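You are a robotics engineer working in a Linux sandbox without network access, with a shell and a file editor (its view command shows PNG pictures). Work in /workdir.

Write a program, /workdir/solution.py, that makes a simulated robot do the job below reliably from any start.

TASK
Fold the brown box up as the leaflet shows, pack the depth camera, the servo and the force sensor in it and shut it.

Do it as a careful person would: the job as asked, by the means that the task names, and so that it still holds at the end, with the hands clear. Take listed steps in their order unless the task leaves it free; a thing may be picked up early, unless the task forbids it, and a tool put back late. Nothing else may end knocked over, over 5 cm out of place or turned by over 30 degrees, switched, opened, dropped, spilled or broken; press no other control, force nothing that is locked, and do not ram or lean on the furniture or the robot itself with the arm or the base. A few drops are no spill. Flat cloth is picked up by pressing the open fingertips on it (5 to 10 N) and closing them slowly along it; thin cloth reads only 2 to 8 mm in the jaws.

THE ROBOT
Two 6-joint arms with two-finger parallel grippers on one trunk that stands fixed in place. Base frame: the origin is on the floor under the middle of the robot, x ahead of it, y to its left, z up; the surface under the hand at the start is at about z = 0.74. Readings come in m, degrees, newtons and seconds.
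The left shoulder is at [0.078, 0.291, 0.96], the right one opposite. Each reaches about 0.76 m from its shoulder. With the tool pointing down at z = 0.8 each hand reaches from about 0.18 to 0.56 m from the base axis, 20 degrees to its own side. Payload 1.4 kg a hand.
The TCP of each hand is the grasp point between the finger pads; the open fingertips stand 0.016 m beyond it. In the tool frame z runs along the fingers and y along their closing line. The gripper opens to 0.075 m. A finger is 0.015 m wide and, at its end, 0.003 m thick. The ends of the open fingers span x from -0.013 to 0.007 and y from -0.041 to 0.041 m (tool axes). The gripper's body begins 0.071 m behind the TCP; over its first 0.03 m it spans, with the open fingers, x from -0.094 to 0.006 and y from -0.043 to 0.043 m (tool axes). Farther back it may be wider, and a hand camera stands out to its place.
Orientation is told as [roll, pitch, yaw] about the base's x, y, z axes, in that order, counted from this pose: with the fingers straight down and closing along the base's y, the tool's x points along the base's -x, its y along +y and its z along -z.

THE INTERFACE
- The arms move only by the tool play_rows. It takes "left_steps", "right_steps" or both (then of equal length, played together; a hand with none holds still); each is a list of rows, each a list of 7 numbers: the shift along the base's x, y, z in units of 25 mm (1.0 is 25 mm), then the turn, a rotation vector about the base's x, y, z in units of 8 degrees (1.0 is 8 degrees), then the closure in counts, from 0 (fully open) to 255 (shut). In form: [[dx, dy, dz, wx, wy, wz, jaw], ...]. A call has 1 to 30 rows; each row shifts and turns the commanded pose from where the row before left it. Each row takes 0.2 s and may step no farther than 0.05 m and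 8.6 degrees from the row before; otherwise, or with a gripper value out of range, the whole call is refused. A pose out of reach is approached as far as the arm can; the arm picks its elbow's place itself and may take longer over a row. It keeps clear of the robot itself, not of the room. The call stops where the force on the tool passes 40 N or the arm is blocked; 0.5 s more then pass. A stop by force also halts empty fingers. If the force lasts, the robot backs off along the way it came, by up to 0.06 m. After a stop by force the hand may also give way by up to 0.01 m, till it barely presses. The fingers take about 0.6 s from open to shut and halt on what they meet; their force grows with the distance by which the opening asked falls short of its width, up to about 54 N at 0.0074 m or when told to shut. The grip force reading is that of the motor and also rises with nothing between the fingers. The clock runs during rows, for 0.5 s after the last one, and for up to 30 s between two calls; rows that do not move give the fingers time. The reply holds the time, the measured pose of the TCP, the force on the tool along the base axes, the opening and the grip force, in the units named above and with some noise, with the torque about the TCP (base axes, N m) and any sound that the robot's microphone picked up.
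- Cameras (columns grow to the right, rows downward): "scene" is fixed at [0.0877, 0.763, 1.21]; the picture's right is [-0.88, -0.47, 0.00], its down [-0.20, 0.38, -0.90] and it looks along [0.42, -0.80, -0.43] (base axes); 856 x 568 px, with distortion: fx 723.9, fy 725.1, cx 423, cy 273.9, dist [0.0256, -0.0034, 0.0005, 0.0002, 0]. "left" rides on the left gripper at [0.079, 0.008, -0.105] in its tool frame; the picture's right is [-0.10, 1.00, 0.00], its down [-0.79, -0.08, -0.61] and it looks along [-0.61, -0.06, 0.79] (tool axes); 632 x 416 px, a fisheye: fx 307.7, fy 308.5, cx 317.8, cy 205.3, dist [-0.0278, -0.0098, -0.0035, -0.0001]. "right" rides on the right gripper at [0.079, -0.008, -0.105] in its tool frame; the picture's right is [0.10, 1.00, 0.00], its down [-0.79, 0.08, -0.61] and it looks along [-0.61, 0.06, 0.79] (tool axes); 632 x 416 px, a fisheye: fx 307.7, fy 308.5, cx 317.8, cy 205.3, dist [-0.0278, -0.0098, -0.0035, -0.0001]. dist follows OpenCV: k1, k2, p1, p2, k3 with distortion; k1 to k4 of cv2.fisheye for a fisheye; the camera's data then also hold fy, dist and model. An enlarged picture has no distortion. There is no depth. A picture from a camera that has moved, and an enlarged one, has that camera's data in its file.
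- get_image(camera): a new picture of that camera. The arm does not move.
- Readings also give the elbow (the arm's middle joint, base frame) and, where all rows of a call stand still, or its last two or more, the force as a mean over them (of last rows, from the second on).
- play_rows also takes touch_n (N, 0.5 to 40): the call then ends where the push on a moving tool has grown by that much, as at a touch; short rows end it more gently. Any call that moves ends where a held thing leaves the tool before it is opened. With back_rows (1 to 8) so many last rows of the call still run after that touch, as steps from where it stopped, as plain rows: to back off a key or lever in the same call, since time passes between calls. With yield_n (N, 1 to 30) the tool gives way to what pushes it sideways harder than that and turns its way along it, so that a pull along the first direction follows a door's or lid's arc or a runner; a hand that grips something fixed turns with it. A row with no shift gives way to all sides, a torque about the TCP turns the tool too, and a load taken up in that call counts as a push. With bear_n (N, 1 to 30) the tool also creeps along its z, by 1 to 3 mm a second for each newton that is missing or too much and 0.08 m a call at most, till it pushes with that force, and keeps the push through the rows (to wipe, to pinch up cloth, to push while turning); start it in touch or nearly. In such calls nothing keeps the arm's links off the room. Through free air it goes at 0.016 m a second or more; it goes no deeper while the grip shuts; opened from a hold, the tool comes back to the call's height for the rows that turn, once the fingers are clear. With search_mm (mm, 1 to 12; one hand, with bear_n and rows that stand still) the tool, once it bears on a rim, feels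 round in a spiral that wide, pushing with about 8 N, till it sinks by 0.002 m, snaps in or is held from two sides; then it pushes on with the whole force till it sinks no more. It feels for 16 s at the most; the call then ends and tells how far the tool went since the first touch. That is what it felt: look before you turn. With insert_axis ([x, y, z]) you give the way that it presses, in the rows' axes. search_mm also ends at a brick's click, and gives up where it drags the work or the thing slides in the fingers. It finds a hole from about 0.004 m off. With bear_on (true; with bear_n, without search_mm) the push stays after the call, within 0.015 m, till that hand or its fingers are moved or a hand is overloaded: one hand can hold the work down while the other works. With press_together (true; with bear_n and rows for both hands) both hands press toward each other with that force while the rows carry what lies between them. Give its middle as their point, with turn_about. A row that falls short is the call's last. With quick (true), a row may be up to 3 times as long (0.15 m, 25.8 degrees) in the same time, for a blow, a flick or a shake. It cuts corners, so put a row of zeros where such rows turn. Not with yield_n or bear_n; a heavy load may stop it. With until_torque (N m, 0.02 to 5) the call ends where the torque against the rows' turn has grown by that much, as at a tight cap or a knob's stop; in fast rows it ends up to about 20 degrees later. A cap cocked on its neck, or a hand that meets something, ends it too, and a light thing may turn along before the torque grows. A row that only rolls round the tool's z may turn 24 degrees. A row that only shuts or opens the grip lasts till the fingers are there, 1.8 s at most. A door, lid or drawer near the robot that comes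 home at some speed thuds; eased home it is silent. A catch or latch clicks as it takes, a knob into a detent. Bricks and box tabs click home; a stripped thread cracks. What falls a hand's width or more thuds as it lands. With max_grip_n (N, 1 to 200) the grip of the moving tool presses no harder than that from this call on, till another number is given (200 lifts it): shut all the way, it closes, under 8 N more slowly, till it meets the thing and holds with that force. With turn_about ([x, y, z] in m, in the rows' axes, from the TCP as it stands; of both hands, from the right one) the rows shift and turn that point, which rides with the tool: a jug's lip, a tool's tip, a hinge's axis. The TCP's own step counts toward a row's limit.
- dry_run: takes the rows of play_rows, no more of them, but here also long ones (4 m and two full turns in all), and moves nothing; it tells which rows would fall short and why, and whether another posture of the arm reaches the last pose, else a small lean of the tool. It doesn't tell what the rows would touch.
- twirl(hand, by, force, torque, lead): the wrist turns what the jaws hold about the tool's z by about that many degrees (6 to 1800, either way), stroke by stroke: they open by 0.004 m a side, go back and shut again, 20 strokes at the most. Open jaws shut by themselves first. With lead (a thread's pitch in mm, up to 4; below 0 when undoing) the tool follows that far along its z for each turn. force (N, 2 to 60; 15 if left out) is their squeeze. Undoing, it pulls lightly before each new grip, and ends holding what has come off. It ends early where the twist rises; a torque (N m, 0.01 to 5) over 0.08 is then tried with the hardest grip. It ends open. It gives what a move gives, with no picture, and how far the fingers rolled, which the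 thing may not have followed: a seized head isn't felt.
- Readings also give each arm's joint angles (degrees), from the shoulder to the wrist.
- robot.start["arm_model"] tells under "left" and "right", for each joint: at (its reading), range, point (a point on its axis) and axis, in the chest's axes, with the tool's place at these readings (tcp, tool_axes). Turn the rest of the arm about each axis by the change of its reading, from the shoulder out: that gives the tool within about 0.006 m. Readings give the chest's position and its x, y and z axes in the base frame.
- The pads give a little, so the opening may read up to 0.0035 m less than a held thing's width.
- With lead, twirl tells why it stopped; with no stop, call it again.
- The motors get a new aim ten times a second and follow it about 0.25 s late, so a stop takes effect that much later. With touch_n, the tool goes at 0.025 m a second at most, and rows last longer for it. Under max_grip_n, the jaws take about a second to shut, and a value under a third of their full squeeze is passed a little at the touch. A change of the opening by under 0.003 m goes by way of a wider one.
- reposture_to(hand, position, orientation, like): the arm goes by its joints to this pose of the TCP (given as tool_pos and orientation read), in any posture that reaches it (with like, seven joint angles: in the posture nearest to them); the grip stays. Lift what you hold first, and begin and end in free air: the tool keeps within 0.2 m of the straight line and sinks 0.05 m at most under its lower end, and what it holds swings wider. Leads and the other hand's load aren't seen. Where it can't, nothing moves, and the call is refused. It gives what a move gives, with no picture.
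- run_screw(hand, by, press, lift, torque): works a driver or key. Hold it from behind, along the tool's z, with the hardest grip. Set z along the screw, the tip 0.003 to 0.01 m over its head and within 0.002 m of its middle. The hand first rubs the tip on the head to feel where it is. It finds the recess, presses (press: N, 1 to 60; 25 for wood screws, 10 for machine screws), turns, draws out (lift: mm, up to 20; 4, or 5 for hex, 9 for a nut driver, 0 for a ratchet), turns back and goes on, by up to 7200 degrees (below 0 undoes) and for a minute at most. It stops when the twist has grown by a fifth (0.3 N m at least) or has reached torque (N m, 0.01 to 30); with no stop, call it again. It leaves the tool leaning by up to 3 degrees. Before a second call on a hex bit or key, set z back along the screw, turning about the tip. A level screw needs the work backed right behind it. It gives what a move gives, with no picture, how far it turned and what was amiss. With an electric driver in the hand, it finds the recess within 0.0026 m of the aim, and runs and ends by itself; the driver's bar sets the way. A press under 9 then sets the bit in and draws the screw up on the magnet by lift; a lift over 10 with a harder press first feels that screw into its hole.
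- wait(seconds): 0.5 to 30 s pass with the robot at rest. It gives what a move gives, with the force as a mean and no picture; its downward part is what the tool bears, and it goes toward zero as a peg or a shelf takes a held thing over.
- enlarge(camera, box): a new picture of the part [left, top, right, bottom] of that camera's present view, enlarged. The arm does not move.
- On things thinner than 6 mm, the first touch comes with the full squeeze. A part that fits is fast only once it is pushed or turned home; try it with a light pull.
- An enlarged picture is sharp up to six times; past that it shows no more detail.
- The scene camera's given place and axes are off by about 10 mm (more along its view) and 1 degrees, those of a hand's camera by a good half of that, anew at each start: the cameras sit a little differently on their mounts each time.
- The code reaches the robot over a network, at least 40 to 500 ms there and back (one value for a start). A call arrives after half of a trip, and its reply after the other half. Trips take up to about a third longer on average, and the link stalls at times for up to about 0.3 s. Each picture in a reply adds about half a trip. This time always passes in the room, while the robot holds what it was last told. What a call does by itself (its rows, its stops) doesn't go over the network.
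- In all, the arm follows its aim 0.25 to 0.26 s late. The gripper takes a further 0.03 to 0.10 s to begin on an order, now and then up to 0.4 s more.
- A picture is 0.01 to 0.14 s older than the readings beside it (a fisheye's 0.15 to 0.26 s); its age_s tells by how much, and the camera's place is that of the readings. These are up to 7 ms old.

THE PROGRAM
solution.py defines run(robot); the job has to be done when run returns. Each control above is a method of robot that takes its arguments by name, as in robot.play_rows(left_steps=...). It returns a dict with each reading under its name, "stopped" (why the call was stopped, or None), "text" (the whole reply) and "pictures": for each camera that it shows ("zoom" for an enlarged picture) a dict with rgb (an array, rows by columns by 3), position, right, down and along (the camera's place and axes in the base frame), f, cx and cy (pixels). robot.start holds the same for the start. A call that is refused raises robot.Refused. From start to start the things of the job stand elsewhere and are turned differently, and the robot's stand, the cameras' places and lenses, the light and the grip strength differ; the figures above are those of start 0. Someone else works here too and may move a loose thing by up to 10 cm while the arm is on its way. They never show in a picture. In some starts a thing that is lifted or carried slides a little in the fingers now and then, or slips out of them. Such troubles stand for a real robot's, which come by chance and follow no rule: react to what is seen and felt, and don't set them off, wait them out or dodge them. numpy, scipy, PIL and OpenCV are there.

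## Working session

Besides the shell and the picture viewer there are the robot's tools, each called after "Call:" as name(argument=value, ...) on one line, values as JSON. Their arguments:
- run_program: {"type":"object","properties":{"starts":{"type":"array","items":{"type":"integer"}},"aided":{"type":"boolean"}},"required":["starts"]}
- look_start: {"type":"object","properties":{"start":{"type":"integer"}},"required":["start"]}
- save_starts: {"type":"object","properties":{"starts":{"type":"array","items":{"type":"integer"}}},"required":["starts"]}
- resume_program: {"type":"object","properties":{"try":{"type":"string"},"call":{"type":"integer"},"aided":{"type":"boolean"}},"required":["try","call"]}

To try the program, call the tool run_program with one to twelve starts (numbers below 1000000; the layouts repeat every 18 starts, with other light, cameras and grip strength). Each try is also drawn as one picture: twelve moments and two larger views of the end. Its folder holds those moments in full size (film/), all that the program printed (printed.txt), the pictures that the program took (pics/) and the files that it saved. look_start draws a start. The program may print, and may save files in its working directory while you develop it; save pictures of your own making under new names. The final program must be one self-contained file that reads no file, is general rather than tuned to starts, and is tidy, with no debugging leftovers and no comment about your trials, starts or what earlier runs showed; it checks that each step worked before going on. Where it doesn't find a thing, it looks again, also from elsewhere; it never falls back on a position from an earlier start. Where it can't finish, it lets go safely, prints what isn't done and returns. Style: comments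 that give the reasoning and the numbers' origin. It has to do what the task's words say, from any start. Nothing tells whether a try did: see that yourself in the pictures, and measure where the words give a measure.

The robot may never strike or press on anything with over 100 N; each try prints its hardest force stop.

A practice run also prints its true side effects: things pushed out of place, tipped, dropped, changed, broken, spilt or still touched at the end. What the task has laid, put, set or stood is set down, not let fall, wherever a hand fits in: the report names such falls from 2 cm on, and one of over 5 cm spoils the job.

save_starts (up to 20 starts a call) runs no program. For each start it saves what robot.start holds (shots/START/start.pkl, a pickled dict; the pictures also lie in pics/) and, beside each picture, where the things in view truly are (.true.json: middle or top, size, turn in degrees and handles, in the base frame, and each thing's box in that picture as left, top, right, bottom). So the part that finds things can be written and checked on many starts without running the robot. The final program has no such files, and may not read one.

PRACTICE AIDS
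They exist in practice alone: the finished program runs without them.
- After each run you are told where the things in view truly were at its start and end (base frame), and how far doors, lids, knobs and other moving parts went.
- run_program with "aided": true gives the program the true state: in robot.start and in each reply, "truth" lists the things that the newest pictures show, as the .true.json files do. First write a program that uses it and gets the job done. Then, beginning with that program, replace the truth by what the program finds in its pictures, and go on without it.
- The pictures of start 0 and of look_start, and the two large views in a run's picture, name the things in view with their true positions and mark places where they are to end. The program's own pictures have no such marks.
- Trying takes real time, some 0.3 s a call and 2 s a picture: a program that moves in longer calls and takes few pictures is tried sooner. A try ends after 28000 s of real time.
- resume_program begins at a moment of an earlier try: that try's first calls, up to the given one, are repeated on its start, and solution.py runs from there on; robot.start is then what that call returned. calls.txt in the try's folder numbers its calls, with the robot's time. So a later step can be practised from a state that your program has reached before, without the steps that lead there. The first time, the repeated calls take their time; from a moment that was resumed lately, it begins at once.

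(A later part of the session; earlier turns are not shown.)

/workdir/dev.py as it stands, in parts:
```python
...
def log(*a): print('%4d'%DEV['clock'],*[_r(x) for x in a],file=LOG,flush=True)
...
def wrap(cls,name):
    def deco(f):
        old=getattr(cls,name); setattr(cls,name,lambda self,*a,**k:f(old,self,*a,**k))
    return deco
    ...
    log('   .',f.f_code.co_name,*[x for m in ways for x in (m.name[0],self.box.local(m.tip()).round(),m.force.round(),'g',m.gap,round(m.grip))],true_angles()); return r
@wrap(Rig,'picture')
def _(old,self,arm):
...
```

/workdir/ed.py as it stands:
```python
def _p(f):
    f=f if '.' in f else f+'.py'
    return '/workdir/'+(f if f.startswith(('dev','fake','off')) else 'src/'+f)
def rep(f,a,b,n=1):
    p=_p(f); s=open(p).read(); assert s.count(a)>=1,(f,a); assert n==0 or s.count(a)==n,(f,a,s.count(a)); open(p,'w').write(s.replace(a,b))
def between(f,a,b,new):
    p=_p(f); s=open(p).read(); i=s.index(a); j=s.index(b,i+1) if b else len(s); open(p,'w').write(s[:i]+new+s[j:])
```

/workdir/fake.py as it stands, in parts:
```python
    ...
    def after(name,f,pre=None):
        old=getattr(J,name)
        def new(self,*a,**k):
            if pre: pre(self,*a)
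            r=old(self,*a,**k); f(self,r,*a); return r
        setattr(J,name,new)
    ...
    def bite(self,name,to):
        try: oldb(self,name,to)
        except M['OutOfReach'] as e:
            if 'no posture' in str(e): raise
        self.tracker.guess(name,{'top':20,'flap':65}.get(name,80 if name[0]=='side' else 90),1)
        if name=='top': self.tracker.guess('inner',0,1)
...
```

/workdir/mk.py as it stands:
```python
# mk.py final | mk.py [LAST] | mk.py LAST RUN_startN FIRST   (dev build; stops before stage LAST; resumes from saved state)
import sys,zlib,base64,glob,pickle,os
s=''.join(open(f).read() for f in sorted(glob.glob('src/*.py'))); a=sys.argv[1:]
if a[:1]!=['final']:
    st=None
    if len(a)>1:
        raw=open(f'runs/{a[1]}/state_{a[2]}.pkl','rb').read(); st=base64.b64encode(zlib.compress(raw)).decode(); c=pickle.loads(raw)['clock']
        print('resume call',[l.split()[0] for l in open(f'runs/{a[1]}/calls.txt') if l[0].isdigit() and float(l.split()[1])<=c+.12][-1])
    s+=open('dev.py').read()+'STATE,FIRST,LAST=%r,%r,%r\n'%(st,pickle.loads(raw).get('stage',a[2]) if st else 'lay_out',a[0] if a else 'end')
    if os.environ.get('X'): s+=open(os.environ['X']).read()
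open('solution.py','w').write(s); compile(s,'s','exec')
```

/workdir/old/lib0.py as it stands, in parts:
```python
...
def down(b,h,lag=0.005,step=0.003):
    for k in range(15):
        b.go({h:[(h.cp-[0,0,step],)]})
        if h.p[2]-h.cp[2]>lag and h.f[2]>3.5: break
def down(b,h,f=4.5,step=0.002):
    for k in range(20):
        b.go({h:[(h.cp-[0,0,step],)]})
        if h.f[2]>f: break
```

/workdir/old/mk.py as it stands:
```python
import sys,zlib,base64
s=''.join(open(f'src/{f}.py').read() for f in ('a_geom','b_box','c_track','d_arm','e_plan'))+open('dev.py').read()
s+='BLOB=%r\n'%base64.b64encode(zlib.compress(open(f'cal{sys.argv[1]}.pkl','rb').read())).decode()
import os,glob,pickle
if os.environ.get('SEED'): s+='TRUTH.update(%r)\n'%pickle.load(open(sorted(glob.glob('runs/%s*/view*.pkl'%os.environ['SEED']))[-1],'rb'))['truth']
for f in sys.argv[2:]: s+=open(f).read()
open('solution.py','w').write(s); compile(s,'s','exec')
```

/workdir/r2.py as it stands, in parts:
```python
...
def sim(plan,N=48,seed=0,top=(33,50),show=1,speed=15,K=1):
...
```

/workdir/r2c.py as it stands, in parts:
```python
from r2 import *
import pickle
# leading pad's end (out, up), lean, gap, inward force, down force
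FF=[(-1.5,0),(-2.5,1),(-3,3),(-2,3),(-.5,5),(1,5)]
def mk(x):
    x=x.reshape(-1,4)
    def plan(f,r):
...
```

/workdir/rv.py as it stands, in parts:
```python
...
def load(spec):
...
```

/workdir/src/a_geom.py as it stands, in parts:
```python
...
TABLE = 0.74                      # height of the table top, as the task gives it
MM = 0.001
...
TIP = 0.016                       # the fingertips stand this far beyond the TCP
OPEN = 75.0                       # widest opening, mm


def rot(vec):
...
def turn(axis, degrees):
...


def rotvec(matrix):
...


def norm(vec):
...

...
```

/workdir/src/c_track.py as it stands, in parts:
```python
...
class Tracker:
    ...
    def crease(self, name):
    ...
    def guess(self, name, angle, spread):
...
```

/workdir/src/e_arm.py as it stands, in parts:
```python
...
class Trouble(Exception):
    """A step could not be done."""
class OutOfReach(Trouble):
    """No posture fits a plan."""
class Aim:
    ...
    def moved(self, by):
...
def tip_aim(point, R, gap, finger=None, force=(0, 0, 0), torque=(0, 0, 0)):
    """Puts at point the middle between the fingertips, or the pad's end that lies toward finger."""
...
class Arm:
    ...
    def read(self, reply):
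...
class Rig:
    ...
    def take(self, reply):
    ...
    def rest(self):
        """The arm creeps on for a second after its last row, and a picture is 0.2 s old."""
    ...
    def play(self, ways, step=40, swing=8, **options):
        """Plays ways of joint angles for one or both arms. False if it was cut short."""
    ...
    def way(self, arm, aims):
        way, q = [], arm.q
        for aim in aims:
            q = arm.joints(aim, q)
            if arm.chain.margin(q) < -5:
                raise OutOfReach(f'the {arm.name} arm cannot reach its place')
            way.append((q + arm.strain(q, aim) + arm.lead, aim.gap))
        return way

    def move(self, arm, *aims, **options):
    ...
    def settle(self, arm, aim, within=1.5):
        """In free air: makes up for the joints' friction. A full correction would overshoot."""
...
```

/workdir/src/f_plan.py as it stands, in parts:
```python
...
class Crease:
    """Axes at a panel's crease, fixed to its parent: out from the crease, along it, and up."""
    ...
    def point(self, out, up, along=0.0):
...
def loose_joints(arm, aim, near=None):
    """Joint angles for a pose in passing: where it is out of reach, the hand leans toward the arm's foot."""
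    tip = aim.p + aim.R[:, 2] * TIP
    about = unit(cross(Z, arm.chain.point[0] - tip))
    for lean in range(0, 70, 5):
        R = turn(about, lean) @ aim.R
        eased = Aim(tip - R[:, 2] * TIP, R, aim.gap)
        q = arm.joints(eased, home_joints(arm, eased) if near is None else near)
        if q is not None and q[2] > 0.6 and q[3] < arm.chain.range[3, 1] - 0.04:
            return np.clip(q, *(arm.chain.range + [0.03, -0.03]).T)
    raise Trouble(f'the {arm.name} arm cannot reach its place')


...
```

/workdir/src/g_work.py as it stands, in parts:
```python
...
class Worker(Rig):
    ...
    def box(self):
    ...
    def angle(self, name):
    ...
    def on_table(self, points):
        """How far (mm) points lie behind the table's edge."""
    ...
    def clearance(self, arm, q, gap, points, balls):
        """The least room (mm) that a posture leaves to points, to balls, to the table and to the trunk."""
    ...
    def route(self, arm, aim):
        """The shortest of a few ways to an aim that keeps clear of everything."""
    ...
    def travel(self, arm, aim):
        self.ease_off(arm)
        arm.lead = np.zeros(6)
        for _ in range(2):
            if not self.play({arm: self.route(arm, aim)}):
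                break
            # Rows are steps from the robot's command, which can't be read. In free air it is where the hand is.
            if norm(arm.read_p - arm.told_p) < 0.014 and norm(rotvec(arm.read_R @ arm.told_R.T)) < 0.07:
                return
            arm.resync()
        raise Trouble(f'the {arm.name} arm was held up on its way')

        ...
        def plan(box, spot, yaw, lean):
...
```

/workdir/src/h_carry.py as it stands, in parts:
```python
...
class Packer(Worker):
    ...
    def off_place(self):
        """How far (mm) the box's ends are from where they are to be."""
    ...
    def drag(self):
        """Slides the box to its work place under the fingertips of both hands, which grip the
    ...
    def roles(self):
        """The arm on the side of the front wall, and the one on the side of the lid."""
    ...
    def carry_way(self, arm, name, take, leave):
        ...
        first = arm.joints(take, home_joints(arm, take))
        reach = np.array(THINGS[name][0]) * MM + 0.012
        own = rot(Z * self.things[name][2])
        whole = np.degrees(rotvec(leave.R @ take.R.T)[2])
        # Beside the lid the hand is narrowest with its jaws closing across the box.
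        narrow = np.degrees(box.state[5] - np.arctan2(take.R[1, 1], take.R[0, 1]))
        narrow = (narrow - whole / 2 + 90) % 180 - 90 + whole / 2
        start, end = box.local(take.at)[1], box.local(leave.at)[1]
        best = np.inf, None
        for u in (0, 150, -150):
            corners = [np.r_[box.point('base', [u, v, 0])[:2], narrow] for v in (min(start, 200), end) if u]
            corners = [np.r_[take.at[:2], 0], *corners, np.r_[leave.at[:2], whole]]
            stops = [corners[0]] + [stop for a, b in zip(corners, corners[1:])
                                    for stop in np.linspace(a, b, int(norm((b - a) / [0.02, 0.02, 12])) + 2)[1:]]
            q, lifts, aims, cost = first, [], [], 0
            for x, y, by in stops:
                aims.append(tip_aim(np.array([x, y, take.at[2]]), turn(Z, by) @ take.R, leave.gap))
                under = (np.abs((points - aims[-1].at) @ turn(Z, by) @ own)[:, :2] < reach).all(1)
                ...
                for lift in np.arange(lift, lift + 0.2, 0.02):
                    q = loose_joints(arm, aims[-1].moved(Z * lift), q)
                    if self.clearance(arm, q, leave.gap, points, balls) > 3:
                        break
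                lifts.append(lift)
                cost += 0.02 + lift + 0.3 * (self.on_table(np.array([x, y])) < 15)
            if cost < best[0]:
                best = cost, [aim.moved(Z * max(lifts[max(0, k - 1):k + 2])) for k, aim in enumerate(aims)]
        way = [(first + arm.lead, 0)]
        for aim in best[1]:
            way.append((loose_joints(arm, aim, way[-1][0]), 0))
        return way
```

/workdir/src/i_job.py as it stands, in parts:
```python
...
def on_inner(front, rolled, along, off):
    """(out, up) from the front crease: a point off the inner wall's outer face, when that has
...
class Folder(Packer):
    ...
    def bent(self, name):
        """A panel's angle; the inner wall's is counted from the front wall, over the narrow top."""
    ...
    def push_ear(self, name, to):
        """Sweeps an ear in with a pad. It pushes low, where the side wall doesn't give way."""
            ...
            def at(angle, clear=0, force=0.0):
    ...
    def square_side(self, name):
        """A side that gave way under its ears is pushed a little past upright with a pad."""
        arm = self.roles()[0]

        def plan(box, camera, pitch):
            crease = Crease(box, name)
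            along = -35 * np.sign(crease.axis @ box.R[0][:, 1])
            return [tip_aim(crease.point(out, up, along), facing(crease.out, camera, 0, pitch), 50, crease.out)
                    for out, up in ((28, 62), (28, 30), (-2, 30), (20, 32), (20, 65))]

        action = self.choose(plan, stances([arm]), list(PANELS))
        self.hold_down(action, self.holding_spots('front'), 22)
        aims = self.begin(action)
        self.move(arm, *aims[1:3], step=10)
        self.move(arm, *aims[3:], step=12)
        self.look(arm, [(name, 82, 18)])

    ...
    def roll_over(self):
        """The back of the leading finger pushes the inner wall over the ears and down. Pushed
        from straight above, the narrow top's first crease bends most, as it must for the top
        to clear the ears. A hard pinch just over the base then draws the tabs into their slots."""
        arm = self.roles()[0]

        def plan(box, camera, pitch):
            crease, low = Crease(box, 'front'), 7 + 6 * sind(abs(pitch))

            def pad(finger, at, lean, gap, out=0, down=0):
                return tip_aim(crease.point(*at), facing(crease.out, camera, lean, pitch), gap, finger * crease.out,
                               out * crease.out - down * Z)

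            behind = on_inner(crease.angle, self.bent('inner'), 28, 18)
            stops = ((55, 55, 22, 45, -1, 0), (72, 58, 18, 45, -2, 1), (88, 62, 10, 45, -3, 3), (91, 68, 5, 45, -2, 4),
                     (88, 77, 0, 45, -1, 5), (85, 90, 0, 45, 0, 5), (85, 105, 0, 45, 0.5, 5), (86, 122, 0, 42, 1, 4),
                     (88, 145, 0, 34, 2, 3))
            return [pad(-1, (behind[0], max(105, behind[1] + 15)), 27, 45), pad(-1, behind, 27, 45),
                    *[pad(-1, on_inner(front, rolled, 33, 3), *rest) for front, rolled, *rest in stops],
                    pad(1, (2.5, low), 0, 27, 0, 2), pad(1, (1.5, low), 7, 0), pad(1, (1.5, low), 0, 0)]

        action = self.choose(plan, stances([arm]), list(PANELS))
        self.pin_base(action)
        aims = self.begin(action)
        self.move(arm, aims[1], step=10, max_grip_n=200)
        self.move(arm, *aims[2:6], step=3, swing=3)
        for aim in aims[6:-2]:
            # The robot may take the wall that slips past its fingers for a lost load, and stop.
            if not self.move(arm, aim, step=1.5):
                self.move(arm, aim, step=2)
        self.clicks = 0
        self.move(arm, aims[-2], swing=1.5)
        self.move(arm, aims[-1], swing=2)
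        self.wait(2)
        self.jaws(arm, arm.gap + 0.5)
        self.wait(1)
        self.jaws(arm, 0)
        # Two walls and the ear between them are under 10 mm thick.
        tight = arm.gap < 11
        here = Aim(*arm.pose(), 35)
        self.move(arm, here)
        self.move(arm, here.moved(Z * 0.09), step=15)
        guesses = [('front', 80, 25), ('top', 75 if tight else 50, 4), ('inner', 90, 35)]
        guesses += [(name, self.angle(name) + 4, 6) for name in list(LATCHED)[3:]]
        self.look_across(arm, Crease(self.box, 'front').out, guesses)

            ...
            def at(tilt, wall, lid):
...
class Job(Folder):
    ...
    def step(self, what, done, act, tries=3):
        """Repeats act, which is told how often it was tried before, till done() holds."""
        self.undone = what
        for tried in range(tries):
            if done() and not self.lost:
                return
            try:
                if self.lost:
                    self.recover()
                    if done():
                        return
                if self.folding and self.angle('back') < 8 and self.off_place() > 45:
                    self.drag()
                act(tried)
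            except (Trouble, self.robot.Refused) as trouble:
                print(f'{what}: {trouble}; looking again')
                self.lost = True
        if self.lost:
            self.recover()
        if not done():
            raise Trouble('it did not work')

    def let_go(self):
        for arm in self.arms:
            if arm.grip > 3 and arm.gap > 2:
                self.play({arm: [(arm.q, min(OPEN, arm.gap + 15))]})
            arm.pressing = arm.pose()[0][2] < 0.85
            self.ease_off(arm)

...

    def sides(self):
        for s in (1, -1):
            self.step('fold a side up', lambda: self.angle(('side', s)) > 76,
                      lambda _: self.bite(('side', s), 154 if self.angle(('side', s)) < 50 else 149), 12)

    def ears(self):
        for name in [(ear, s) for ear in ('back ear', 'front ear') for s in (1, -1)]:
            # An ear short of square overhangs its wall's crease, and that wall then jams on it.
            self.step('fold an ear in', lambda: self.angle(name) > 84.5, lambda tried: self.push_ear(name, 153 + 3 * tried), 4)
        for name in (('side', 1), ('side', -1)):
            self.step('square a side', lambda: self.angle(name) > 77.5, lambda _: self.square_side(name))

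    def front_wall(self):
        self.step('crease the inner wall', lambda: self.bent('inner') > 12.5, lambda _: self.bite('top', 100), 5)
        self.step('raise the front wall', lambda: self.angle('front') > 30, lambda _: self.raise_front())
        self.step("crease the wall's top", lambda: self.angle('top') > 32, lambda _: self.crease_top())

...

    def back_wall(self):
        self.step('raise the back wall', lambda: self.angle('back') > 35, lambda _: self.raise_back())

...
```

```bash
cd /workdir && python3 - <<'E'
from ed import *
rep('a_geom',"OPEN = 75.0                       # widest opening, mm\n","OPEN = 75.0                       # widest opening, mm\nJAW_STIFFNESS = 54 / 7.4          # N for each mm that the opening asked falls short\n")
rep('g_work',"""In free air it is where the hand is.
""","""In free air it is where the hand is.
            self.rest()
""")
rep('g_work',"""            if not self.play({arm: self.route(arm, aim)}):
                break
""","""            if not self.play({arm: self.route(arm, aim)}):
                break
""")
rep('f_plan',"    raise Trouble(f'the {arm.name} arm cannot reach its place')","    raise OutOfReach(f'the {arm.name} arm cannot reach its place')")
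between('h_carry',"        best = np.inf, None\n        for u in (0, 150, -150):","        way = [(first + arm.lead, 0)]",'''
        def by_way_of(u):
            corners = [np.r_[box.point('base', [u, v, 0])[:2], narrow] for v in (min(start, 200), end) if u]
            corners = [np.r_[take.at[:2], 0], *corners, np.r_[leave.at[:2], whole]]
            stops = [corners[0]] + [stop for a, b in zip(corners, corners[1:])
                                    for stop in np.linspace(a, b, int(norm((b - a) / [0.02, 0.02, 12])) + 2)[1:]]
            q, lifts, aims, cost = first, [], [], 0
            for x, y, by in stops:
                aims.append(tip_aim(np.array([x, y, take.at[2]]), turn(Z, by) @ take.R, leave.gap))
                under = (np.abs((points - aims[-1].at) @ turn(Z, by) @ own)[:, :2] < reach).all(1)
                lift = points[under, 2].max(initial=TABLE + 4 * MM) - TABLE + 0.01
                for lift in np.arange(lift, lift + 0.2, 0.02):
                    q = loose_joints(arm, aims[-1].moved(Z * lift), q)
                    if self.clearance(arm, q, leave.gap, points, balls) > 3:
                        break
                lifts.append(lift)
                cost += 0.02 + lift + 0.3 * (self.on_table(np.array([x, y])) < 15)
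            way = [(first + arm.lead, 0)]
            for k, aim in enumerate(aims):
                way.append((loose_joints(arm, aim.moved(Z * max(lifts[max(0, k - 1):k + 2])), way[-1][0]), 0))
            return cost, way

        ways = []
        for u in (0, 150, -150):
            with suppress(OutOfReach):
                ways.append(by_way_of(u))
        if not ways:
            raise OutOfReach(f'the {name} cannot be carried there')
        return min(ways, key=lambda rated: rated[0])[1]
''')
s=open('src/h_carry.py').read(); s=s[:s.rindex("        way = [(first + arm.lead, 0)]")]; open('src/h_carry.py','w').write(s)
E
head -12 src/a_geom.py; tail -n 12 src/h_carry.py; pkill -f r2c.py; cat > r2d.py <<'E'
from r2c import *
m=pickle.load(open(f'/tmp/cem{sys.argv[1]}.pkl','rb')); print(m.reshape(-1,4).round()); sim(mk(m),N=200,seed=999,speed=14)
E
(python3 r2d.py 1 > /tmp/o.txt & python3 r2d.py 2 > /tmp/n.txt; wait); grep -v "^ [123] fr" /tmp/o.txt /tmp/n.txt -h
```

```text
import cv2
import numpy as np
from scipy.spatial.transform import Rotation

TABLE = 0.74                      # height of the table top, as the task gives it
MM = 0.001
X, Y, Z = np.eye(3)
DOWN = np.diag([-1.0, 1.0, -1.0])  # the tool's axes at orientation [0, 0, 0]
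TIP = 0.016                       # the fingertips stand this far beyond the TCP
OPEN = 75.0                       # widest opening, mm
JAW_STIFFNESS = 54 / 7.4          # N for each mm that the opening asked falls short

            way = [(first + arm.lead, 0)]
            for k, aim in enumerate(aims):
                way.append((loose_joints(arm, aim.moved(Z * max(lifts[max(0, k - 1):k + 2])), way[-1][0]), 0))
            return cost, way

        ways = []
        for u in (0, 150, -150):
            with suppress(OutOfReach):
                ways.append(by_way_of(u))
        if not ways:
            raise OutOfReach(f'the {name} cannot be carried there')
        return min(ways, key=lambda rated: rated[0])[1]
[[ 28.  62.  22.  57.]
 [  7.  63.  23.  56.]
 [ -5.  52.  26.  57.]
 [-12.  48.  30.  37.]
 [-33.  45.  21.  34.]
 [-29.  35.   9.  31.]]
 4 fr  55  68  80 | to  57  67  78 | in  12  26  36 | along  15  22  34 | off   2   2   2 | Me   0   0   0 | trail out  39  43  47 up  28  31  34
 5 fr  58  73  89 | to  60  72  84 | in  12  28  39 | along  15  21  30 | off   1   2   2 | Me   0   0   0 | trail out  13  18  23 up  29  33  37
 6 fr  71  88  94 | to  65  76  87 | in  15  29  42 | along  18  24  28 | off   1   2   2 | Me   0   0 191 | trail out   1   5  13 up  29  32  36
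 7 fr  78  89  93 | to  75  85  96 | in  17  33  46 | along  18  24  27 | off   1   2   2 | Me   0   0 142 | trail out   1   5   9 up  29  32  36
 8 fr  86  88  92 | to  89 101 113 | in  20  37  48 | along  26  31  35 | off   1   2   2 | Me   0   0 100 | trail out   2   4   7 up  19  23  27
ok 1.0 cost 0.1563379771706998 Me [ 32. 209.] F [ 9. 15.]
[[ 23.  59.  27.  62.]
 [ 13.  59.  28.  56.]
 [ -9.  54.  31.  51.]
 [-16.  48.  28.  36.]
 [-33.  48.  16.  31.]
 [-36.  43.  10.  31.]]
 4 fr  58  75  88 | to  53  63  74 | in   9  23  34 | along  10  17  34 | off   2   2   2 | Me   0   0   0 | trail out  30  34  38 up  26  29  33
 5 fr  62  83  93 | to  56  68  80 | in  11  26  38 | along  10  17  29 | off   1   2   2 | Me   0   0 167 | trail out  11  15  20 up  30  33  37
 6 fr  75  90  94 | to  61  71  82 | in  12  27  40 | along  14  21  25 | off   1   2   2 | Me   0  48 214 | trail out   1   5  11 up  33  38  42
 7 fr  79  91  94 | to  66  77  86 | in  15  30  41 | along  14  22  25 | off   1   2   2 | Me   0  69 213 | trail out   0   4   9 up  34  38  41
 8 fr  86  89  92 | to  90 101 114 | in  19  37  47 | along  26  31  34 | off   1   2   2 | Me   0   0 104 | trail out   2   4   7 up  19  23  27
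ok 1.0 cost 0.19238963767859368 Me [ 75. 241.] F [ 9. 15.]
```

```bash
cd /workdir && python3 - <<'E'
from ed import *
rep('a_geom',"import cv2\n","from contextlib import suppress\n\nimport cv2\n")
between('i_job',"            behind = on_inner(crease.angle","                    pad(1, (2.5, low), 0, 27",'''            behind = on_inner(crease.angle, self.bent('inner'), 14, 16)
            # This way was worked out on a model of the three creases, to allow for errors of 4 mm.
            stops = (((26, 60), 25, 58, -1.5, 0), ((9, 61), 25, 56, -2.5, 1), ((-7, 53), 28, 55, -3, 3), ((-14, 48), 29, 37, -2, 3),
                     ((-33, 46), 19, 33, -0.5, 5), ((-32, 38), 9, 31, 1, 5), ((-27, 20), 0, 32, 2, 3))
            return [pad(-1, (behind[0] + 3, 100), 25, 58), pad(-1, behind, 25, 58), *[pad(-1, *stop) for stop in stops],
''')
between('i_job','        """The back of the leading finger pushes','        arm = self.roles()[0]\n\n        def plan(box, camera, pitch):\n            crease, low = Crease(box, \'front\'), 7','''        """The back of the leading finger pushes low on the inner wall, which stands the front wall
        up, till the other finger can hold that from outside. Then it rolls the inner wall over the
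        ears and down. A hard pinch just over the base draws the tabs into their slots."""
''')
rep('i_job',"""        self.move(arm, aims[1], step=10, max_grip_n=200)
        self.move(arm, *aims[2:6], step=3, swing=3)
""","""        self.move(arm, aims[1], step=10, max_grip_n=200)
        self.settle(arm, aims[1], 2)
        self.move(arm, *aims[2:6], step=3, swing=3)
""")
rep('i_job',"tight = arm.gap < 11","tight = 6 < arm.gap < 11")
rep('i_job',"""            except (Trouble, self.robot.Refused) as trouble:
                print(f'{what}: {trouble}; looking again')
                self.lost = True
""","""            except (Trouble, self.robot.Refused) as trouble:
                print(f'{what}: {trouble}; looking again')
                self.lost, slack = True, 15 if isinstance(trouble, OutOfReach) else 45
""")
rep('i_job',"""        self.undone = what
        for tried""","""        self.undone, slack = what, 45
        for tried""")
rep('i_job',"""self.off_place() > 45:
                    self.drag()
""","""self.off_place() > slack:
                    self.drag()
                    slack = 45
""")
rep('i_job',"""            self.step('square a side', lambda: self.angle(name) > 77.5, lambda _: self.square_side(name))""","""            # The inner wall will spread the sides or draw them in by a few degrees.
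            for square in (79, 74):
                with suppress(Trouble) if square > 74 else suppress():
                    self.step('square a side', lambda: self.angle(name) > square, lambda _: self.square_side(name), 2)""")
E
grep -h -A22 SQUARE_SIDE runs/061_start13/log.txt | grep -E "SQUARE|\. square|look" | cut -c1-120 | head -24;  for s in 2 4 5 7 9 10 14; do grep -A25 SQUARE_SIDE runs/061_start$s/log.txt | grep -E "\. square" | cut -c1-120; done; grep -E "PUSH_EAR|\. push_ear.*s[+-]=" runs/061_start13/log.txt | cut -c1-120
```

```text
 901 SQUARE_SIDE [side 1]
 912   look 72 R 150/155 [439 63 178] [0 -6 -1] 
 927   look 73 L 136/149 [438 62 178] [-1 -7 -1] 
 934    . square_side l [65 -35 31] [-4 2 1] g 50.8 0 s+=91
 936    . square_side l [86 -36 63] [0 0 -3] g 50.8 0 s+=81
 937   look 74 L 139/146 [438 62 178] [-1 -7 -1]  s+=82/81
 937 SQUARE_SIDE [side -1]
 945   look 75 L 96/104 [440 63 179] [1 -6 -0] 
 953    . square_side l [-66 -35 28] [8 -1 -2] g 50.8 0 s-=90 fe-=86
 955    . square_side l [-88 -34 62] [1 0 -2] g 50.8 0 s-=77
 956   look 76 L 94/110 [440 64 178] [1 -5 -1]  s-=77/77
 956 SQUARE_SIDE [side -1]
 960   look 77 L 90/101 [441 64 179] [2 -5 -0] 
 968    . square_side l [-67 -34 31] [7 -1 -1] g 50.8 0 s-=89
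 970    . square_side l [-89 -33 64] [-0 0 -3] g 50.8 0 s-=77
 971   look 78 L 91/107 [440 64 178] [1 -5 -1]  s-=77/77
 971 SQUARE_SIDE [side -1]
 974   look 79 L 94/107 [440 64 178] [1 -5 -1] 
 983    . square_side l [-65 -37 29] [8 -0 -2] g 50.5 1 s-=91 fe-=82
 985    . square_side l [-88 -35 64] [1 -1 -3] g 50.4 0 s-=77
 986   look 80 L 93/107 [440 64 178] [1 -5 -1]  s-=77/77
 810    . square_side l [-67 -35 28] [7 -2 -2] g 50.1 0 s-=90
 812    . square_side l [-89 -34 61] [0 -1 -3] g 50.1 0 s-=84
1001    . square_side l [-67 -39 28] [7 -2 -2] g 50.1 0 s-=92
1002    . square_side l [-86 -36 62] [0 -1 -3] g 49.9 0 s-=84
 745    . square_side l [66 -34 34] [-5 3 0] g 50.3 0 s+=90
 747    . square_side l [85 -32 64] [0 0 -3] g 50 0 s+=79
 782    . square_side l [-66 -36 29] [7 -1 -2] g 50.3 0 s-=90 fe-=88
 784    . square_side l [-88 -36 62] [1 -1 -3] g 50.1 0 s-=80
 889    . square_side l [68 -34 33] [-4 3 1] g 50.2 0 s+=89
 891    . square_side l [87 -33 64] [0 -0 -2] g 49.8 0 s+=81
 930    . square_side l [-66 -38 29] [7 -3 -2] g 49.8 0 s-=90
 932    . square_side l [-88 -35 63] [2 0 -3] g 49.8 0 s-=84
 982    . square_side l [-68 -34 27] [7 -2 -3] g 50.2 0 s-=90
 983    . square_side l [-86 -35 61] [2 -1 -3] g 50.2 0 s-=82
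 899    . square_side l [-66 -37 30] [6 -2 -2] g 49.9 1 s-=92
 901    . square_side l [-88 -34 63] [1 -2 -3] g 49.8 0 s-=83
 931    . square_side l [68 -35 32] [-4 3 1] g 49.5 1 s+=89
 932    . square_side l [87 -34 64] [0 0 -3] g 49.4 0 s+=80
 948    . square_side l [-68 -35 26] [6 -2 -2] g 49.5 0 s-=89
 949    . square_side l [-89 -37 61] [2 0 -2] g 49.4 0 s-=81
 696 PUSH_EAR [back ear 1] 153
 723    . push_ear r [106 101 8] [-1 1 2] g 35.9 0 s+=75 be+=-3
 729    . push_ear r [53 29 12] [-4 -4 0] g 35.9 0 s+=77 be+=146
 739 PUSH_EAR [back ear 1] 156
 763 PUSH_EAR [back ear -1] 153
 785    . push_ear r [-62 43 11] [-5 -4 1] g 35.9 0 s-=69 be-=154
 794 PUSH_EAR [front ear 1] 153
 833    . push_ear l [55 -30 14] [4 -1 -2] g 36 0 s+=79 fe+=156
 843 PUSH_EAR [front ear -1] 153
 891    . push_ear l [-54 -31 18] [-7 2 1] g 36 0 s-=66 fe-=153
```

```bash
cd /workdir && python3 - <<'E'
from ed import *
rep('i_job',"    def let_go(self):",'''    def bend(self, what, name, least, wanted, act, tries):
        """Works on a crease till it keeps the wanted angle, but only once more after it has kept the least that will do."""
        needed = [wanted]

        def attempt(tried):
            before = self.bent(name)
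            act(tried)
            needed.append(least if before > least else wanted)

        self.step(what, lambda: self.bent(name) > needed[-1], attempt, tries)

    def let_go(self):''')
between('i_job',"    def sides(self):","    def front_wall(self):",'''    def sides(self):
        for name in (('side', 1), ('side', -1)):
            self.bend('fold a side up', name, 72, 78.5, lambda _: self.bite(name, 154 if self.angle(name) < 50 else 149), 12)

    def ears(self):
        for name in [(ear, s) for ear in ('back ear', 'front ear') for s in (1, -1)]:
            # An ear short of square overhangs its wall's crease, and that wall then jams on it.
            self.bend('fold an ear in', name, 83, 84.5, lambda tried: self.push_ear(name, min(153 + 3 * tried, 162)), 6)
        for name in (('side', 1), ('side', -1)):
            self.bend('square a side', name, 73, 78, lambda _: self.square_side(name), 4)

''')
between('i_job',"        for s in (1, -1):\n            self.step('fold a wing in'","    def back_wall",'''        for name in (('wing', 1), ('wing', -1)):
            self.bend('fold a wing in', name, 82, 86, lambda _: self.bite(name, 161 + 3 * (self.angle(name) > 78)), 10)
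        self.step('fold the flap in', lambda: self.angle('flap') > 48, lambda _: self.bite('flap', 110), 9)

''')
rep('dev',"@wrap(Rig,'picture')","""@wrap(Arm,'resync')
def _(old,self):
    if hasattr(self,'told_p'): log('  resync',self,sys._getframe(2).f_code.co_name,(self.read_p-self.told_p)*1e3,np.degrees(norm(rotvec(self.read_R@self.told_R.T))))
    old(self)
@wrap(Rig,'picture')""")
E
cat fake.py
```

```text
# kinematic dry test of solution.py (dev build) with stubbed vision and ideal outcomes.  fake.py START...
import sys,pickle,json,glob,os,time,numpy as np
from scipy.spatial.transform import Rotation as Rot
def layout(s):
    T={}
    for f in glob.glob(f'/workdir/shots/{s}/pics/*.true.json'):
        t=json.load(open(f))
        for x in (t if isinstance(t,list) else t['things']): T[x['name']]=x
    return T
def one(s):
    st=pickle.load(open(f'/workdir/shots/{s}/start.pkl','rb')); T=layout(s)
    os.makedirs(f'/workdir/runs/fk_{s}',exist_ok=True); os.chdir(f'/workdir/runs/fk_{s}'); M={}; exec(compile(open('/workdir/solution.py').read(),'solution.py','exec'),M)
    W=dict(hold=None); M['print']=lambda *a,**k:k and print(*a,**k)
    class R:
        class Refused(Exception): pass
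        def __init__(s): s.start=dict(st); s.r=dict(s.start,text='',stopped=None); del s.r['pictures']; s.K={n:M['Chain'](st['arm_model'][n],st['chest position']) for n in('left','right')}
        def wait(s,seconds): s.r['clock']+=seconds+.3; return s.r
        def get_image(s,camera): return dict(pictures=st['pictures'],text='',stopped=None)
        def dry_run(s,**k): return dict(text='')
        def play_rows(s,**k):
            for n in s.K:
                for r in k.get(n+'_steps',[]):
                    r=np.array(r); assert np.linalg.norm(r[:3])<=2 and np.linalg.norm(r[3:6])<=1.075 and 0<=r[6]<=255,r
                    p,O,q=W.get('c'+n) or (s.r[n+'_tool_pos'],Rot.from_euler('xyz',s.r[n+'_orientation'],degrees=True),np.radians(s.r[n+'_joint angles'])[[0,1,3,4,5,6]])
                    p=p+r[:3]*.025; O=Rot.from_rotvec(r[3:6]*8,degrees=True)*O; A=O.as_matrix()@M['DOWN']; K=s.K[n]; q1=K.solve(p,A,q); gap=max(W.get(n,0),.075*(1-r[6]/255))
                    if K.margin(q1)<0: M['log']('LIMIT',n,None if q1 is None else np.degrees(q1).round())
                    if M['off_trunk'](p,A)<-15: M['log']('TRUNK',n,M['off_trunk'](p,A))
                    q=q if q1 is None else q1; W['c'+n]=p,O,q; tip=min((p+A@[0,k*gap/2,.016] for k in(1,-1)),key=lambda t:t[2]); F=np.zeros(3)
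                    if tip[2]<.742:
                        ax,pt=K.forward(q)[2:]; Jc=np.cross(ax,tip-pt).T; C=Jc/M['Arm'].STIFFNESS@Jc.T; F[2]=(.742-tip[2])/C[2,2]
                        if gap>.005: F[:2]=-W.get('F',F*0)[:2]; F[2]-=C[2,:2]@F[:2]/C[2,2]
                        q=q+Jc.T@F/M['Arm'].STIFFNESS; p,A=K.forward(q)[:2]
                    s.r.update({n+'_tool_pos':p,n+'_orientation':Rot.from_matrix(A@M['DOWN']).as_euler('xyz',degrees=True),n+'_finger_gap':gap,n+'_contact_force':F if tip[2]<.76 else np.array([0,0,24]),n+'_joint angles':np.insert(np.degrees(q),2,0)})
            s.r['clock']+=.8+.2*len(k.get('left_steps') or k['right_steps']); return s.r
    J,Tr=M['Job'],M['Tracker']; pl=lambda t:np.r_[t['centre'][:2],np.radians(t['yaw'])]
    def survey(self):
        self.tracker.x[Tr.PLACE]=b=pl(T['brown box']); self.things={n:pl(T[n]) if n in T else np.array([.4,(-.35,.38,.28)[i],0]) for i,n in enumerate(M['THINGS'])}
        f=f'/workdir/shots/{s}/room.pkl'
        self.leaflet,self.edge=pickle.load(open(f,'rb'))[:2] if os.path.exists(f) else (np.zeros((0,3)),(np.array([1.,0]),b[0]-.2))
        if os.path.exists(f): self.things=pickle.load(open(f,'rb'))[2]
    J.survey=survey; J.view=lambda self,arm:None; Tr.follow=lambda self,*v:True; J.look_round=lambda self:None
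    def see_thing(self,view,name,near):
        if W.get('to') is not None and W['hold']: self.things[name]=W['to'](self.box)[[0,1,3]]; W.update(to=None,hold=None,left=0,right=0)
        else: W['hold']=name; W.update(left=M['THINGS'][name][0][1]*.002,right=M['THINGS'][name][0][1]*.002)
    J.see_thing=see_thing
    def after(name,f,pre=None):
        old=getattr(J,name)
        def new(self,*a,**k):
            if pre: pre(self,*a)
            r=old(self,*a,**k); f(self,r,*a); return r
        setattr(J,name,new)
    after('choose',lambda self,r,plan,*a:W.update(to=r.settings[2]) if 'carry' in plan.__qualname__ else None)
    after('drag',lambda self,r:self.tracker.x.__setitem__(Tr.PLACE,self.place))
    after('push_ear',lambda self,r,n,to:self.tracker.guess(n,89,1))
    after('latch',lambda self,r:self.tracker.fix(M['LATCHED']))
    after('raise_back',lambda self,r:W.update(left=0,right=0),lambda self:W.update({self.roles()[0].name:.008}))
    oldb=J.bite
    def bite(self,name,to):
        try: oldb(self,name,to)
        except M['OutOfReach'] as e:
            if 'no posture' in str(e): raise
        self.tracker.guess(name,{'top':20,'flap':65}.get(name,80 if name[0]=='side' else 90),1)
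        if name=='top': self.tracker.guess('inner',0,1)
    J.bite=bite
    old=J.move; J.move=lambda self,arm,*a,**k:(W.update(F=a[-1].force),old(self,arm,*a,**k))[1]
    r=R(); t=time.time(); M['run'](r); L=open('log.txt').read().split('\n')
    print(s,'clock %d cpu %d'%(r.r['clock'],time.time()-t),'LIMIT',sum('LIMIT' in l for l in L),'TRUNK',sum('TRUNK' in l for l in L),'aside',sum('SET_AS' in l for l in L),*[l[:200] for l in L if 'TROUBLE' in l][:1],*[l[:200] for l in L if 'EXC' in l],flush=True)
for s in sys.argv[1:]: one(s)
```

```bash
cd /workdir && python3 - <<'E'
from ed import *
rep('fake',"    after('latch',","    after('roll_over',lambda self,r:[self.tracker.guess(n,a,1) for n,a in M['LATCHED'].items()])\n    after('latch',")
rep('fake',"try: oldb(self,name,to)\n        except M['OutOfReach'] as e:\n            if 'no posture' in str(e): raise","try: oldb(self,name,to)\n        except M['Trouble'] as e:\n            if 'no posture' in str(e): raise")
E
python3 mk.py && time (python3 fake.py 0 1 2 3 4 5 6 7 8 > /tmp/o.txt 2>&1 & python3 fake.py 9 10 11 12 13 14 15 16 17 > /tmp/n.txt 2>&1; wait); cat /tmp/o.txt /tmp/n.txt | cut -c1-330
```

```text
0 clock 725 cpu 16 LIMIT 0 TRUNK 0 aside 0
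1 clock 749 cpu 24 LIMIT 0 TRUNK 0 aside 2
2 clock 727 cpu 20 LIMIT 0 TRUNK 0 aside 1
3 clock 701 cpu 16 LIMIT 0 TRUNK 0 aside 0
4 clock 734 cpu 18 LIMIT 0 TRUNK 0 aside 2
5 clock 745 cpu 20 LIMIT 0 TRUNK 0 aside 2
6 clock 698 cpu 23 LIMIT 0 TRUNK 0 aside 0
7 clock 721 cpu 20 LIMIT 0 TRUNK 0 aside 1
8 clock 747 cpu 30 LIMIT 0 TRUNK 0 aside 2
9 clock 743 cpu 22 LIMIT 0 TRUNK 0 aside 2
10 clock 724 cpu 30 LIMIT 0 TRUNK 0 aside 1
11 clock 751 cpu 34 LIMIT 0 TRUNK 0 aside 1
12 clock 748 cpu 23 LIMIT 0 TRUNK 0 aside 2
13 clock 740 cpu 23 LIMIT 0 TRUNK 0 aside 2
14 clock 724 cpu 24 LIMIT 0 TRUNK 0 aside 1
15 clock 725 cpu 27 LIMIT 0 TRUNK 0 aside 1
16 clock 751 cpu 19 LIMIT 0 TRUNK 0 aside 2
17 clock 721 cpu 33 LIMIT 0 TRUNK 0 aside 1
real	4m7.675s
user	6m10.509s
sys	0m0.861s
```

Call:
run_program(starts=[0,1,3,8,11,12,15,16,17,20,22,23], aided=true)

```text
start 0: the program ran to its end; ended at 730 s after 480 calls; force stops 1, the hardest at 40 N; side effects: none; picture: runs/062_start0/film.png
truly, at the start (base frame, m): brown box middle [0.514, 0.03, 0.741], turned -169.0 degrees; depth camera middle [0.509, -0.331, 0.75], turned 34.0 degrees; brown box inside top [0.514, 0.028, 0.743], turned -169.0 degrees; servo middle [0.5, 0.39, 0.75], turned -44.0 degrees; force sensor middle [0.416, 0.334, 0.749], turned 169.0 degrees; brown box right front ear middle [0.384, 0.1, 0.741], turned to -0.0 degrees (shut 90.0, open 0.0); brown box right side middle [0.402, 0.008, 0.741], turned to 0.0 degrees (shut 90.0, open 0.0); brown box inner wall middle [0.486, 0.17, 0.741], turned to 0.0 degrees (shut 90.0, open 0.0); brown box wall top middle [0.491, 0.145, 0.741], turned to 0.0 degrees (shut 90.0, open 0.0); brown box front wall middle [0.496, 0.12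, 0.741], turned to -0.0 degrees (shut 90.0, open 0.0); brown box right back ear middle [0.42, -0.082, 0.741], turned to 0.0 degrees (shut 90.0, open 0.0); brown box right lid wing middle [0.447, -0.168, 0.741], turned to 0.0 degrees (shut 90.0, open 0.0); brown box left front ear middle [0.608, 0.144, 0.741], turned to -0.0 degrees (shut 90.0, open 0.0); brown box lid flap middle [0.564, -0.226, 0.741], turned to 0.0 degrees (shut 90.0, open 0.0); brown box back wall middle [0.532, -0.06, 0.741], turned to -0.0 degrees (shut 90.0, open 0.0); brown box left side middle [0.626, 0.052, 0.741], turned to 0.0 degrees (shut 90.0, open 0.0)
truly, at the end (base frame, m): brown box middle [0.392, 0.067, 0.741], turned -180.0 degrees; depth camera middle [0.509, -0.331, 0.75], turned 34.0 degrees; brown box inside top [0.392, 0.065, 0.743], turned -180.0 degrees; servo middle [0.5, 0.39, 0.75], turned -44.0 degrees; force sensor middle [0.416, 0.334, 0.749], turned 169.0 degrees; brown box back wall middle [0.392, -0.025, 0.742], turned to 0.0 degrees (shut 90.0, open 0.0); brown box front wall middle [0.391, 0.159, 0.742], turned to 0.3 degrees (shut 90.0, open 0.0); brown box right side middle [0.28, 0.066, 0.751], turned to 25.5 degrees (shut 90.0, open 0.0); brown box wall top middle [0.391, 0.184, 0.742], turned to 0.3 degrees (shut 90.0, open 0.0); brown box left side middle [0.506, 0.067, 0.742], turned to 0.3 degrees (shut 90.0, open 0.0); brown box right back ear middle [0.28, -0.025, 0.751], turned to 0.0 degrees (shut 90.0, open 0.0); brown box right front ear middle [0.279, 0.161, 0.751], turned to 0.0 degrees (shut 90.0, open 0.0); brown box inner wall middle [0.391, 0.21, 0.742], turned to -0.0 degrees (shut 90.0, open 0.0); brown box left back ear middle [0.506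, -0.024, 0.742], turned to 0.4 degrees (shut 90.0, open 0.0); brown box left front ear middle [0.505, 0.162, 0.742], turned to 0.2 degrees (shut 90.0, open 0.0); brown box lid middle [0.392, -0.111, 0.742], turned to -0.1 degrees (shut 90.0, open 0.0)
truly, parts that move: brown box right front ear turns from 90 (shut) to 0 (open) degrees: -0 at the start, -0 to 0.1 on the way, 0 at the end; brown box right side turns from 90 (shut) to 0 (open) degrees: 0 at the start, 0 to 50.2 on the way, 25.5 at the end; brown box inner wall turns from 90 (shut) to 0 (open) degrees: 0 at the start, 0 to 0 on the way, -0 at the end; brown box wall top turns from 90 (shut) to 0 (open) degrees: 0 at the start, 0 to 0.7 on the way, 0.3 at the end; brown box front wall turns from 90 (shut) to 0 (open) degrees: -0 at the start, -0.1 to 0.3 on the way, 0.3 at the end; brown box right back ear turns from 90 (shut) to 0 (open) degrees: 0 at the start, 0 to 0.1 on the way, 0 at the end; brown box right lid wing turns from 90 (shut) to 0 (open) degrees: 0 at the start, 0 to 0.3 on the way, 0.2 at the end; brown box left front ear turns from 90 (shut) to 0 (open) degrees: -0 at the start, -0 to 0.2 on the way, 0.2 at the end

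start 1: the program ran to its end; ended at 842 s after 519 calls; force stops 2, the hardest at 40 N; side effects: none; picture: runs/062_start1/film.png
truly, at the start (base frame, m): brown box middle [0.336, -0.061, 0.741], turned -153.0 degrees; depth camera middle [0.356, -0.464, 0.75], turned -171.0 degrees; brown box inside top [0.337, -0.062, 0.743], turned -153.0 degrees; servo middle [0.499, 0.259, 0.75], turned -87.0 degrees; force sensor middle [0.574, 0.187, 0.749], turned 70.0 degrees; brown box right back ear middle [0.277, -0.194, 0.741], turned to 0.0 degrees (shut 90.0, open 0.0); brown box right side middle [0.235, -0.113, 0.741], turned to 0.0 degrees (shut 90.0, open 0.0); brown box back wall middle [0.378, -0.142, 0.741], turned to -0.0 degrees (shut 90.0, open 0.0); brown box right lid wing middle [0.327, -0.269, 0.741], turned to 0.0 degrees (shut 90.0, open 0.0); brown box lid middle [0.418, -0.219, 0.741], turned to -0.0 degrees (shut 90.0, open 0.0); brown box right front ear middle [0.191, -0.029, 0.741], turned to -0.0 degrees (shut 90.0, open 0.0); brown box front wall middle [0.294, 0.021, 0.741], turned to -0.0 degrees (shut 90.0, open 0.0); brown box left back ear middle [0.479, -0.089, 0.741], turned to 0.0 degrees (shut 90.0, open 0.0); brown box wall top middle [0.282, 0.044, 0.741], turned to -0.0 degrees (shut 90.0, open 0.0); brown box lid flap middle [0.456, -0.292, 0.741], turned to 0.0 degrees (shut 90.0, open 0.0); brown box left side middle [0.437, -0.008, 0.741], turned to 0.0 degrees (shut 90.0, open 0.0)
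truly, at the end (base frame, m): brown box middle [0.464, 0.059, 0.741], turned 179.0 degrees; depth camera middle [0.356, -0.464, 0.75], turned -171.0 degrees; brown box inside top [0.464, 0.058, 0.743], turned 179.0 degrees; servo middle [0.491, 0.325, 0.75], turned -88.0 degrees; force sensor middle [0.395, 0.322, 0.749], turned 71.0 degrees; brown box front wall middle [0.466, 0.151, 0.742], turned to 0.6 degrees (shut 90.0, open 0.0); brown box wall top middle [0.467, 0.177, 0.742], turned to 0.1 degrees (shut 90.0, open 0.0); brown box right side middle [0.353, 0.062, 0.753], turned to 29.1 degrees (shut 90.0, open 0.0); brown box right front ear middle [0.355, 0.156, 0.752], turned to 0.0 degrees (shut 90.0, open 0.0); brown box inner wall middle [0.467, 0.203, 0.742], turned to 0.1 degrees (shut 90.0, open 0.0); brown box back wall middle [0.462, -0.032, 0.742], turned to 0.0 degrees (shut 90.0, open 0.0); brown box left side middle [0.578, 0.057, 0.742], turned to 0.2 degrees (shut 90.0, open 0.0); brown box left front ear middle [0.58, 0.151, 0.742], turned to 0.2 degrees (shut 90.0, open 0.0); brown box right back ear middle [0.351, -0.029, 0.752], turned to 0.2 degrees (shut 90.0, open 0.0); brown box left back ear middle [0.576, -0.034, 0.742], turned to 0.4 degrees (shut 90.0, open 0.0); brown box lid middle [0.46, -0.119, 0.742], turned to -0.0 degrees (shut 90.0, open 0.0)
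truly, parts that move: brown box right back ear turns from 90 (shut) to 0 (open) degrees: 0 at the start, 0 to 0.3 on the way, 0.2 at the end; brown box right side turns from 90 (shut) to 0 (open) degrees: 0 at the start, 0 to 56.1 on the way, 29.1 at the end; brown box back wall turns from 90 (shut) to 0 (open) degrees: -0 at the start, -0.3 to 0.3 on the way, 0 at the end; brown box right lid wing turns from 90 (shut) to 0 (open) degrees: 0 at the start, 0 to 0.3 on the way, 0.3 at the end; brown box lid turns from 90 (shut) to 0 (open) degrees: -0 at the start, -0.3 to 0.2 on the way, -0 at the end; brown box right front ear turns from 90 (shut) to 0 (open) degrees: -0 at the start, -0 to 0.2 on the way, 0 at the end; brown box front wall turns from 90 (shut) to 0 (open) degrees: -0 at the start, -0.3 to 0.8 on the way, 0.6 at the end; brown box left back ear turns from 90 (shut) to 0 (open) degrees: 0 at the start, 0 to 0.5 on the way, 0.4 at the end

start 3: the program ran to its end; ended at 739 s after 510 calls; force stops 4, the hardest at 40 N; side effects: none; picture: runs/062_start3/film.png
truly, at the start (base frame, m): brown box middle [0.336, 0.061, 0.741], turned -155.0 degrees; depth camera middle [0.436, -0.336, 0.75], turned 10.0 degrees; brown box inside top [0.337, 0.059, 0.743], turned -155.0 degrees; servo middle [0.368, 0.387, 0.75], turned -136.0 degrees; force sensor middle [0.251, 0.277, 0.749], turned -132.0 degrees; brown box left front ear middle [0.4, 0.194, 0.741], turned to -0.0 degrees (shut 90.0, open 0.0); brown box inner wall middle [0.276, 0.191, 0.741], turned to 0.0 degrees (shut 90.0, open 0.0); brown box right back ear middle [0.27, -0.07, 0.741], turned to 0.0 degrees (shut 90.0, open 0.0); brown box wall top middle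 [0.287, 0.168, 0.741], turned to -0.0 degrees (shut 90.0, open 0.0); brown box right lid wing middle [0.317, -0.147, 0.741], turned to 0.0 degrees (shut 90.0, open 0.0); brown box front wall middle [0.297, 0.144, 0.741], turned to -0.0 degrees (shut 90.0, open 0.0); brown box right side middle [0.232, 0.013, 0.741], turned to 0.0 degrees (shut 90.0, open 0.0); brown box back wall middle [0.374, -0.023, 0.741], turned to -0.0 degrees (shut 90.0, open 0.0); brown box lid middle [0.41, -0.101, 0.741], turned to -0.0 degrees (shut 90.0, open 0.0); brown box left side middle [0.44, 0.109, 0.741], turned to 0.0 degrees (shut 90.0, open 0.0); brown box right front ear middle [0.193, 0.099, 0.741], turned to -0.0 degrees (shut 90.0, open 0.0)
truly, at the end (base frame, m): brown box middle [0.404, 0.056, 0.741], turned -171.0 degrees; depth camera middle [0.436, -0.336, 0.75], turned 10.0 degrees; brown box inside top [0.404, 0.055, 0.743], turned -171.0 degrees; servo middle [0.368, 0.387, 0.75], turned -136.0 degrees; force sensor middle [0.251, 0.277, 0.749], turned -132.0 degrees; brown box right side middle [0.294, 0.038, 0.751], turned to 25.4 degrees (shut 90.0, open 0.0); brown box back wall middle [0.419, -0.034, 0.742], turned to 0.0 degrees (shut 90.0, open 0.0); brown box front wall middle [0.389, 0.147, 0.742], turned to 0.3 degrees (shut 90.0, open 0.0); brown box wall top middle [0.385, 0.172, 0.742], turned to 0.2 degrees (shut 90.0, open 0.0); brown box right back ear middle [0.309, -0.052, 0.751], turned to 0.1 degrees (shut 90.0, open 0.0); brown box left side middle [0.517, 0.075, 0.742], turned to 0.4 degrees (shut 90.0, open 0.0); brown box right front ear middle [0.278, 0.131, 0.751], turned to -0.0 degrees (shut 90.0, open 0.0); brown box inner wall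 middle [0.381, 0.197, 0.742], turned to -0.1 degrees (shut 90.0, open 0.0); brown box left back ear middle [0.531, -0.015, 0.742], turned to 0.2 degrees (shut 90.0, open 0.0); brown box left front ear middle [0.501, 0.168, 0.742], turned to 0.2 degrees (shut 90.0, open 0.0); brown box lid middle [0.433, -0.12, 0.742], turned to -0.0 degrees (shut 90.0, open 0.0)
truly, parts that move: brown box left front ear turns from 90 (shut) to 0 (open) degrees: -0 at the start, -0 to 0.3 on the way, 0.2 at the end; brown box inner wall turns from 90 (shut) to 0 (open) degrees: 0 at the start, -0.1 to 0 on the way, -0.1 at the end; brown box right back ear turns from 90 (shut) to 0 (open) degrees: 0 at the start, 0 to 0.1 on the way, 0.1 at the end; brown box wall top turns from 90 (shut) to 0 (open) degrees: -0 at the start, -0 to 0.7 on the way, 0.2 at the end; brown box right lid wing turns from 90 (shut) to 0 (open) degrees: 0 at the start, 0 to 0.4 on the way, 0.4 at the end; brown box front wall turns from 90 (shut) to 0 (open) degrees: -0 at the start, -0.2 to 0.5 on the way, 0.3 at the end; brown box right side turns from 90 (shut) to 0 (open) degrees: 0 at the start, 0 to 48.7 on the way, 25.4 at the end; brown box back wall turns from 90 (shut) to 0 (open) degrees: -0 at the start, -0.2 to 0.3 on the way, 0 at the end

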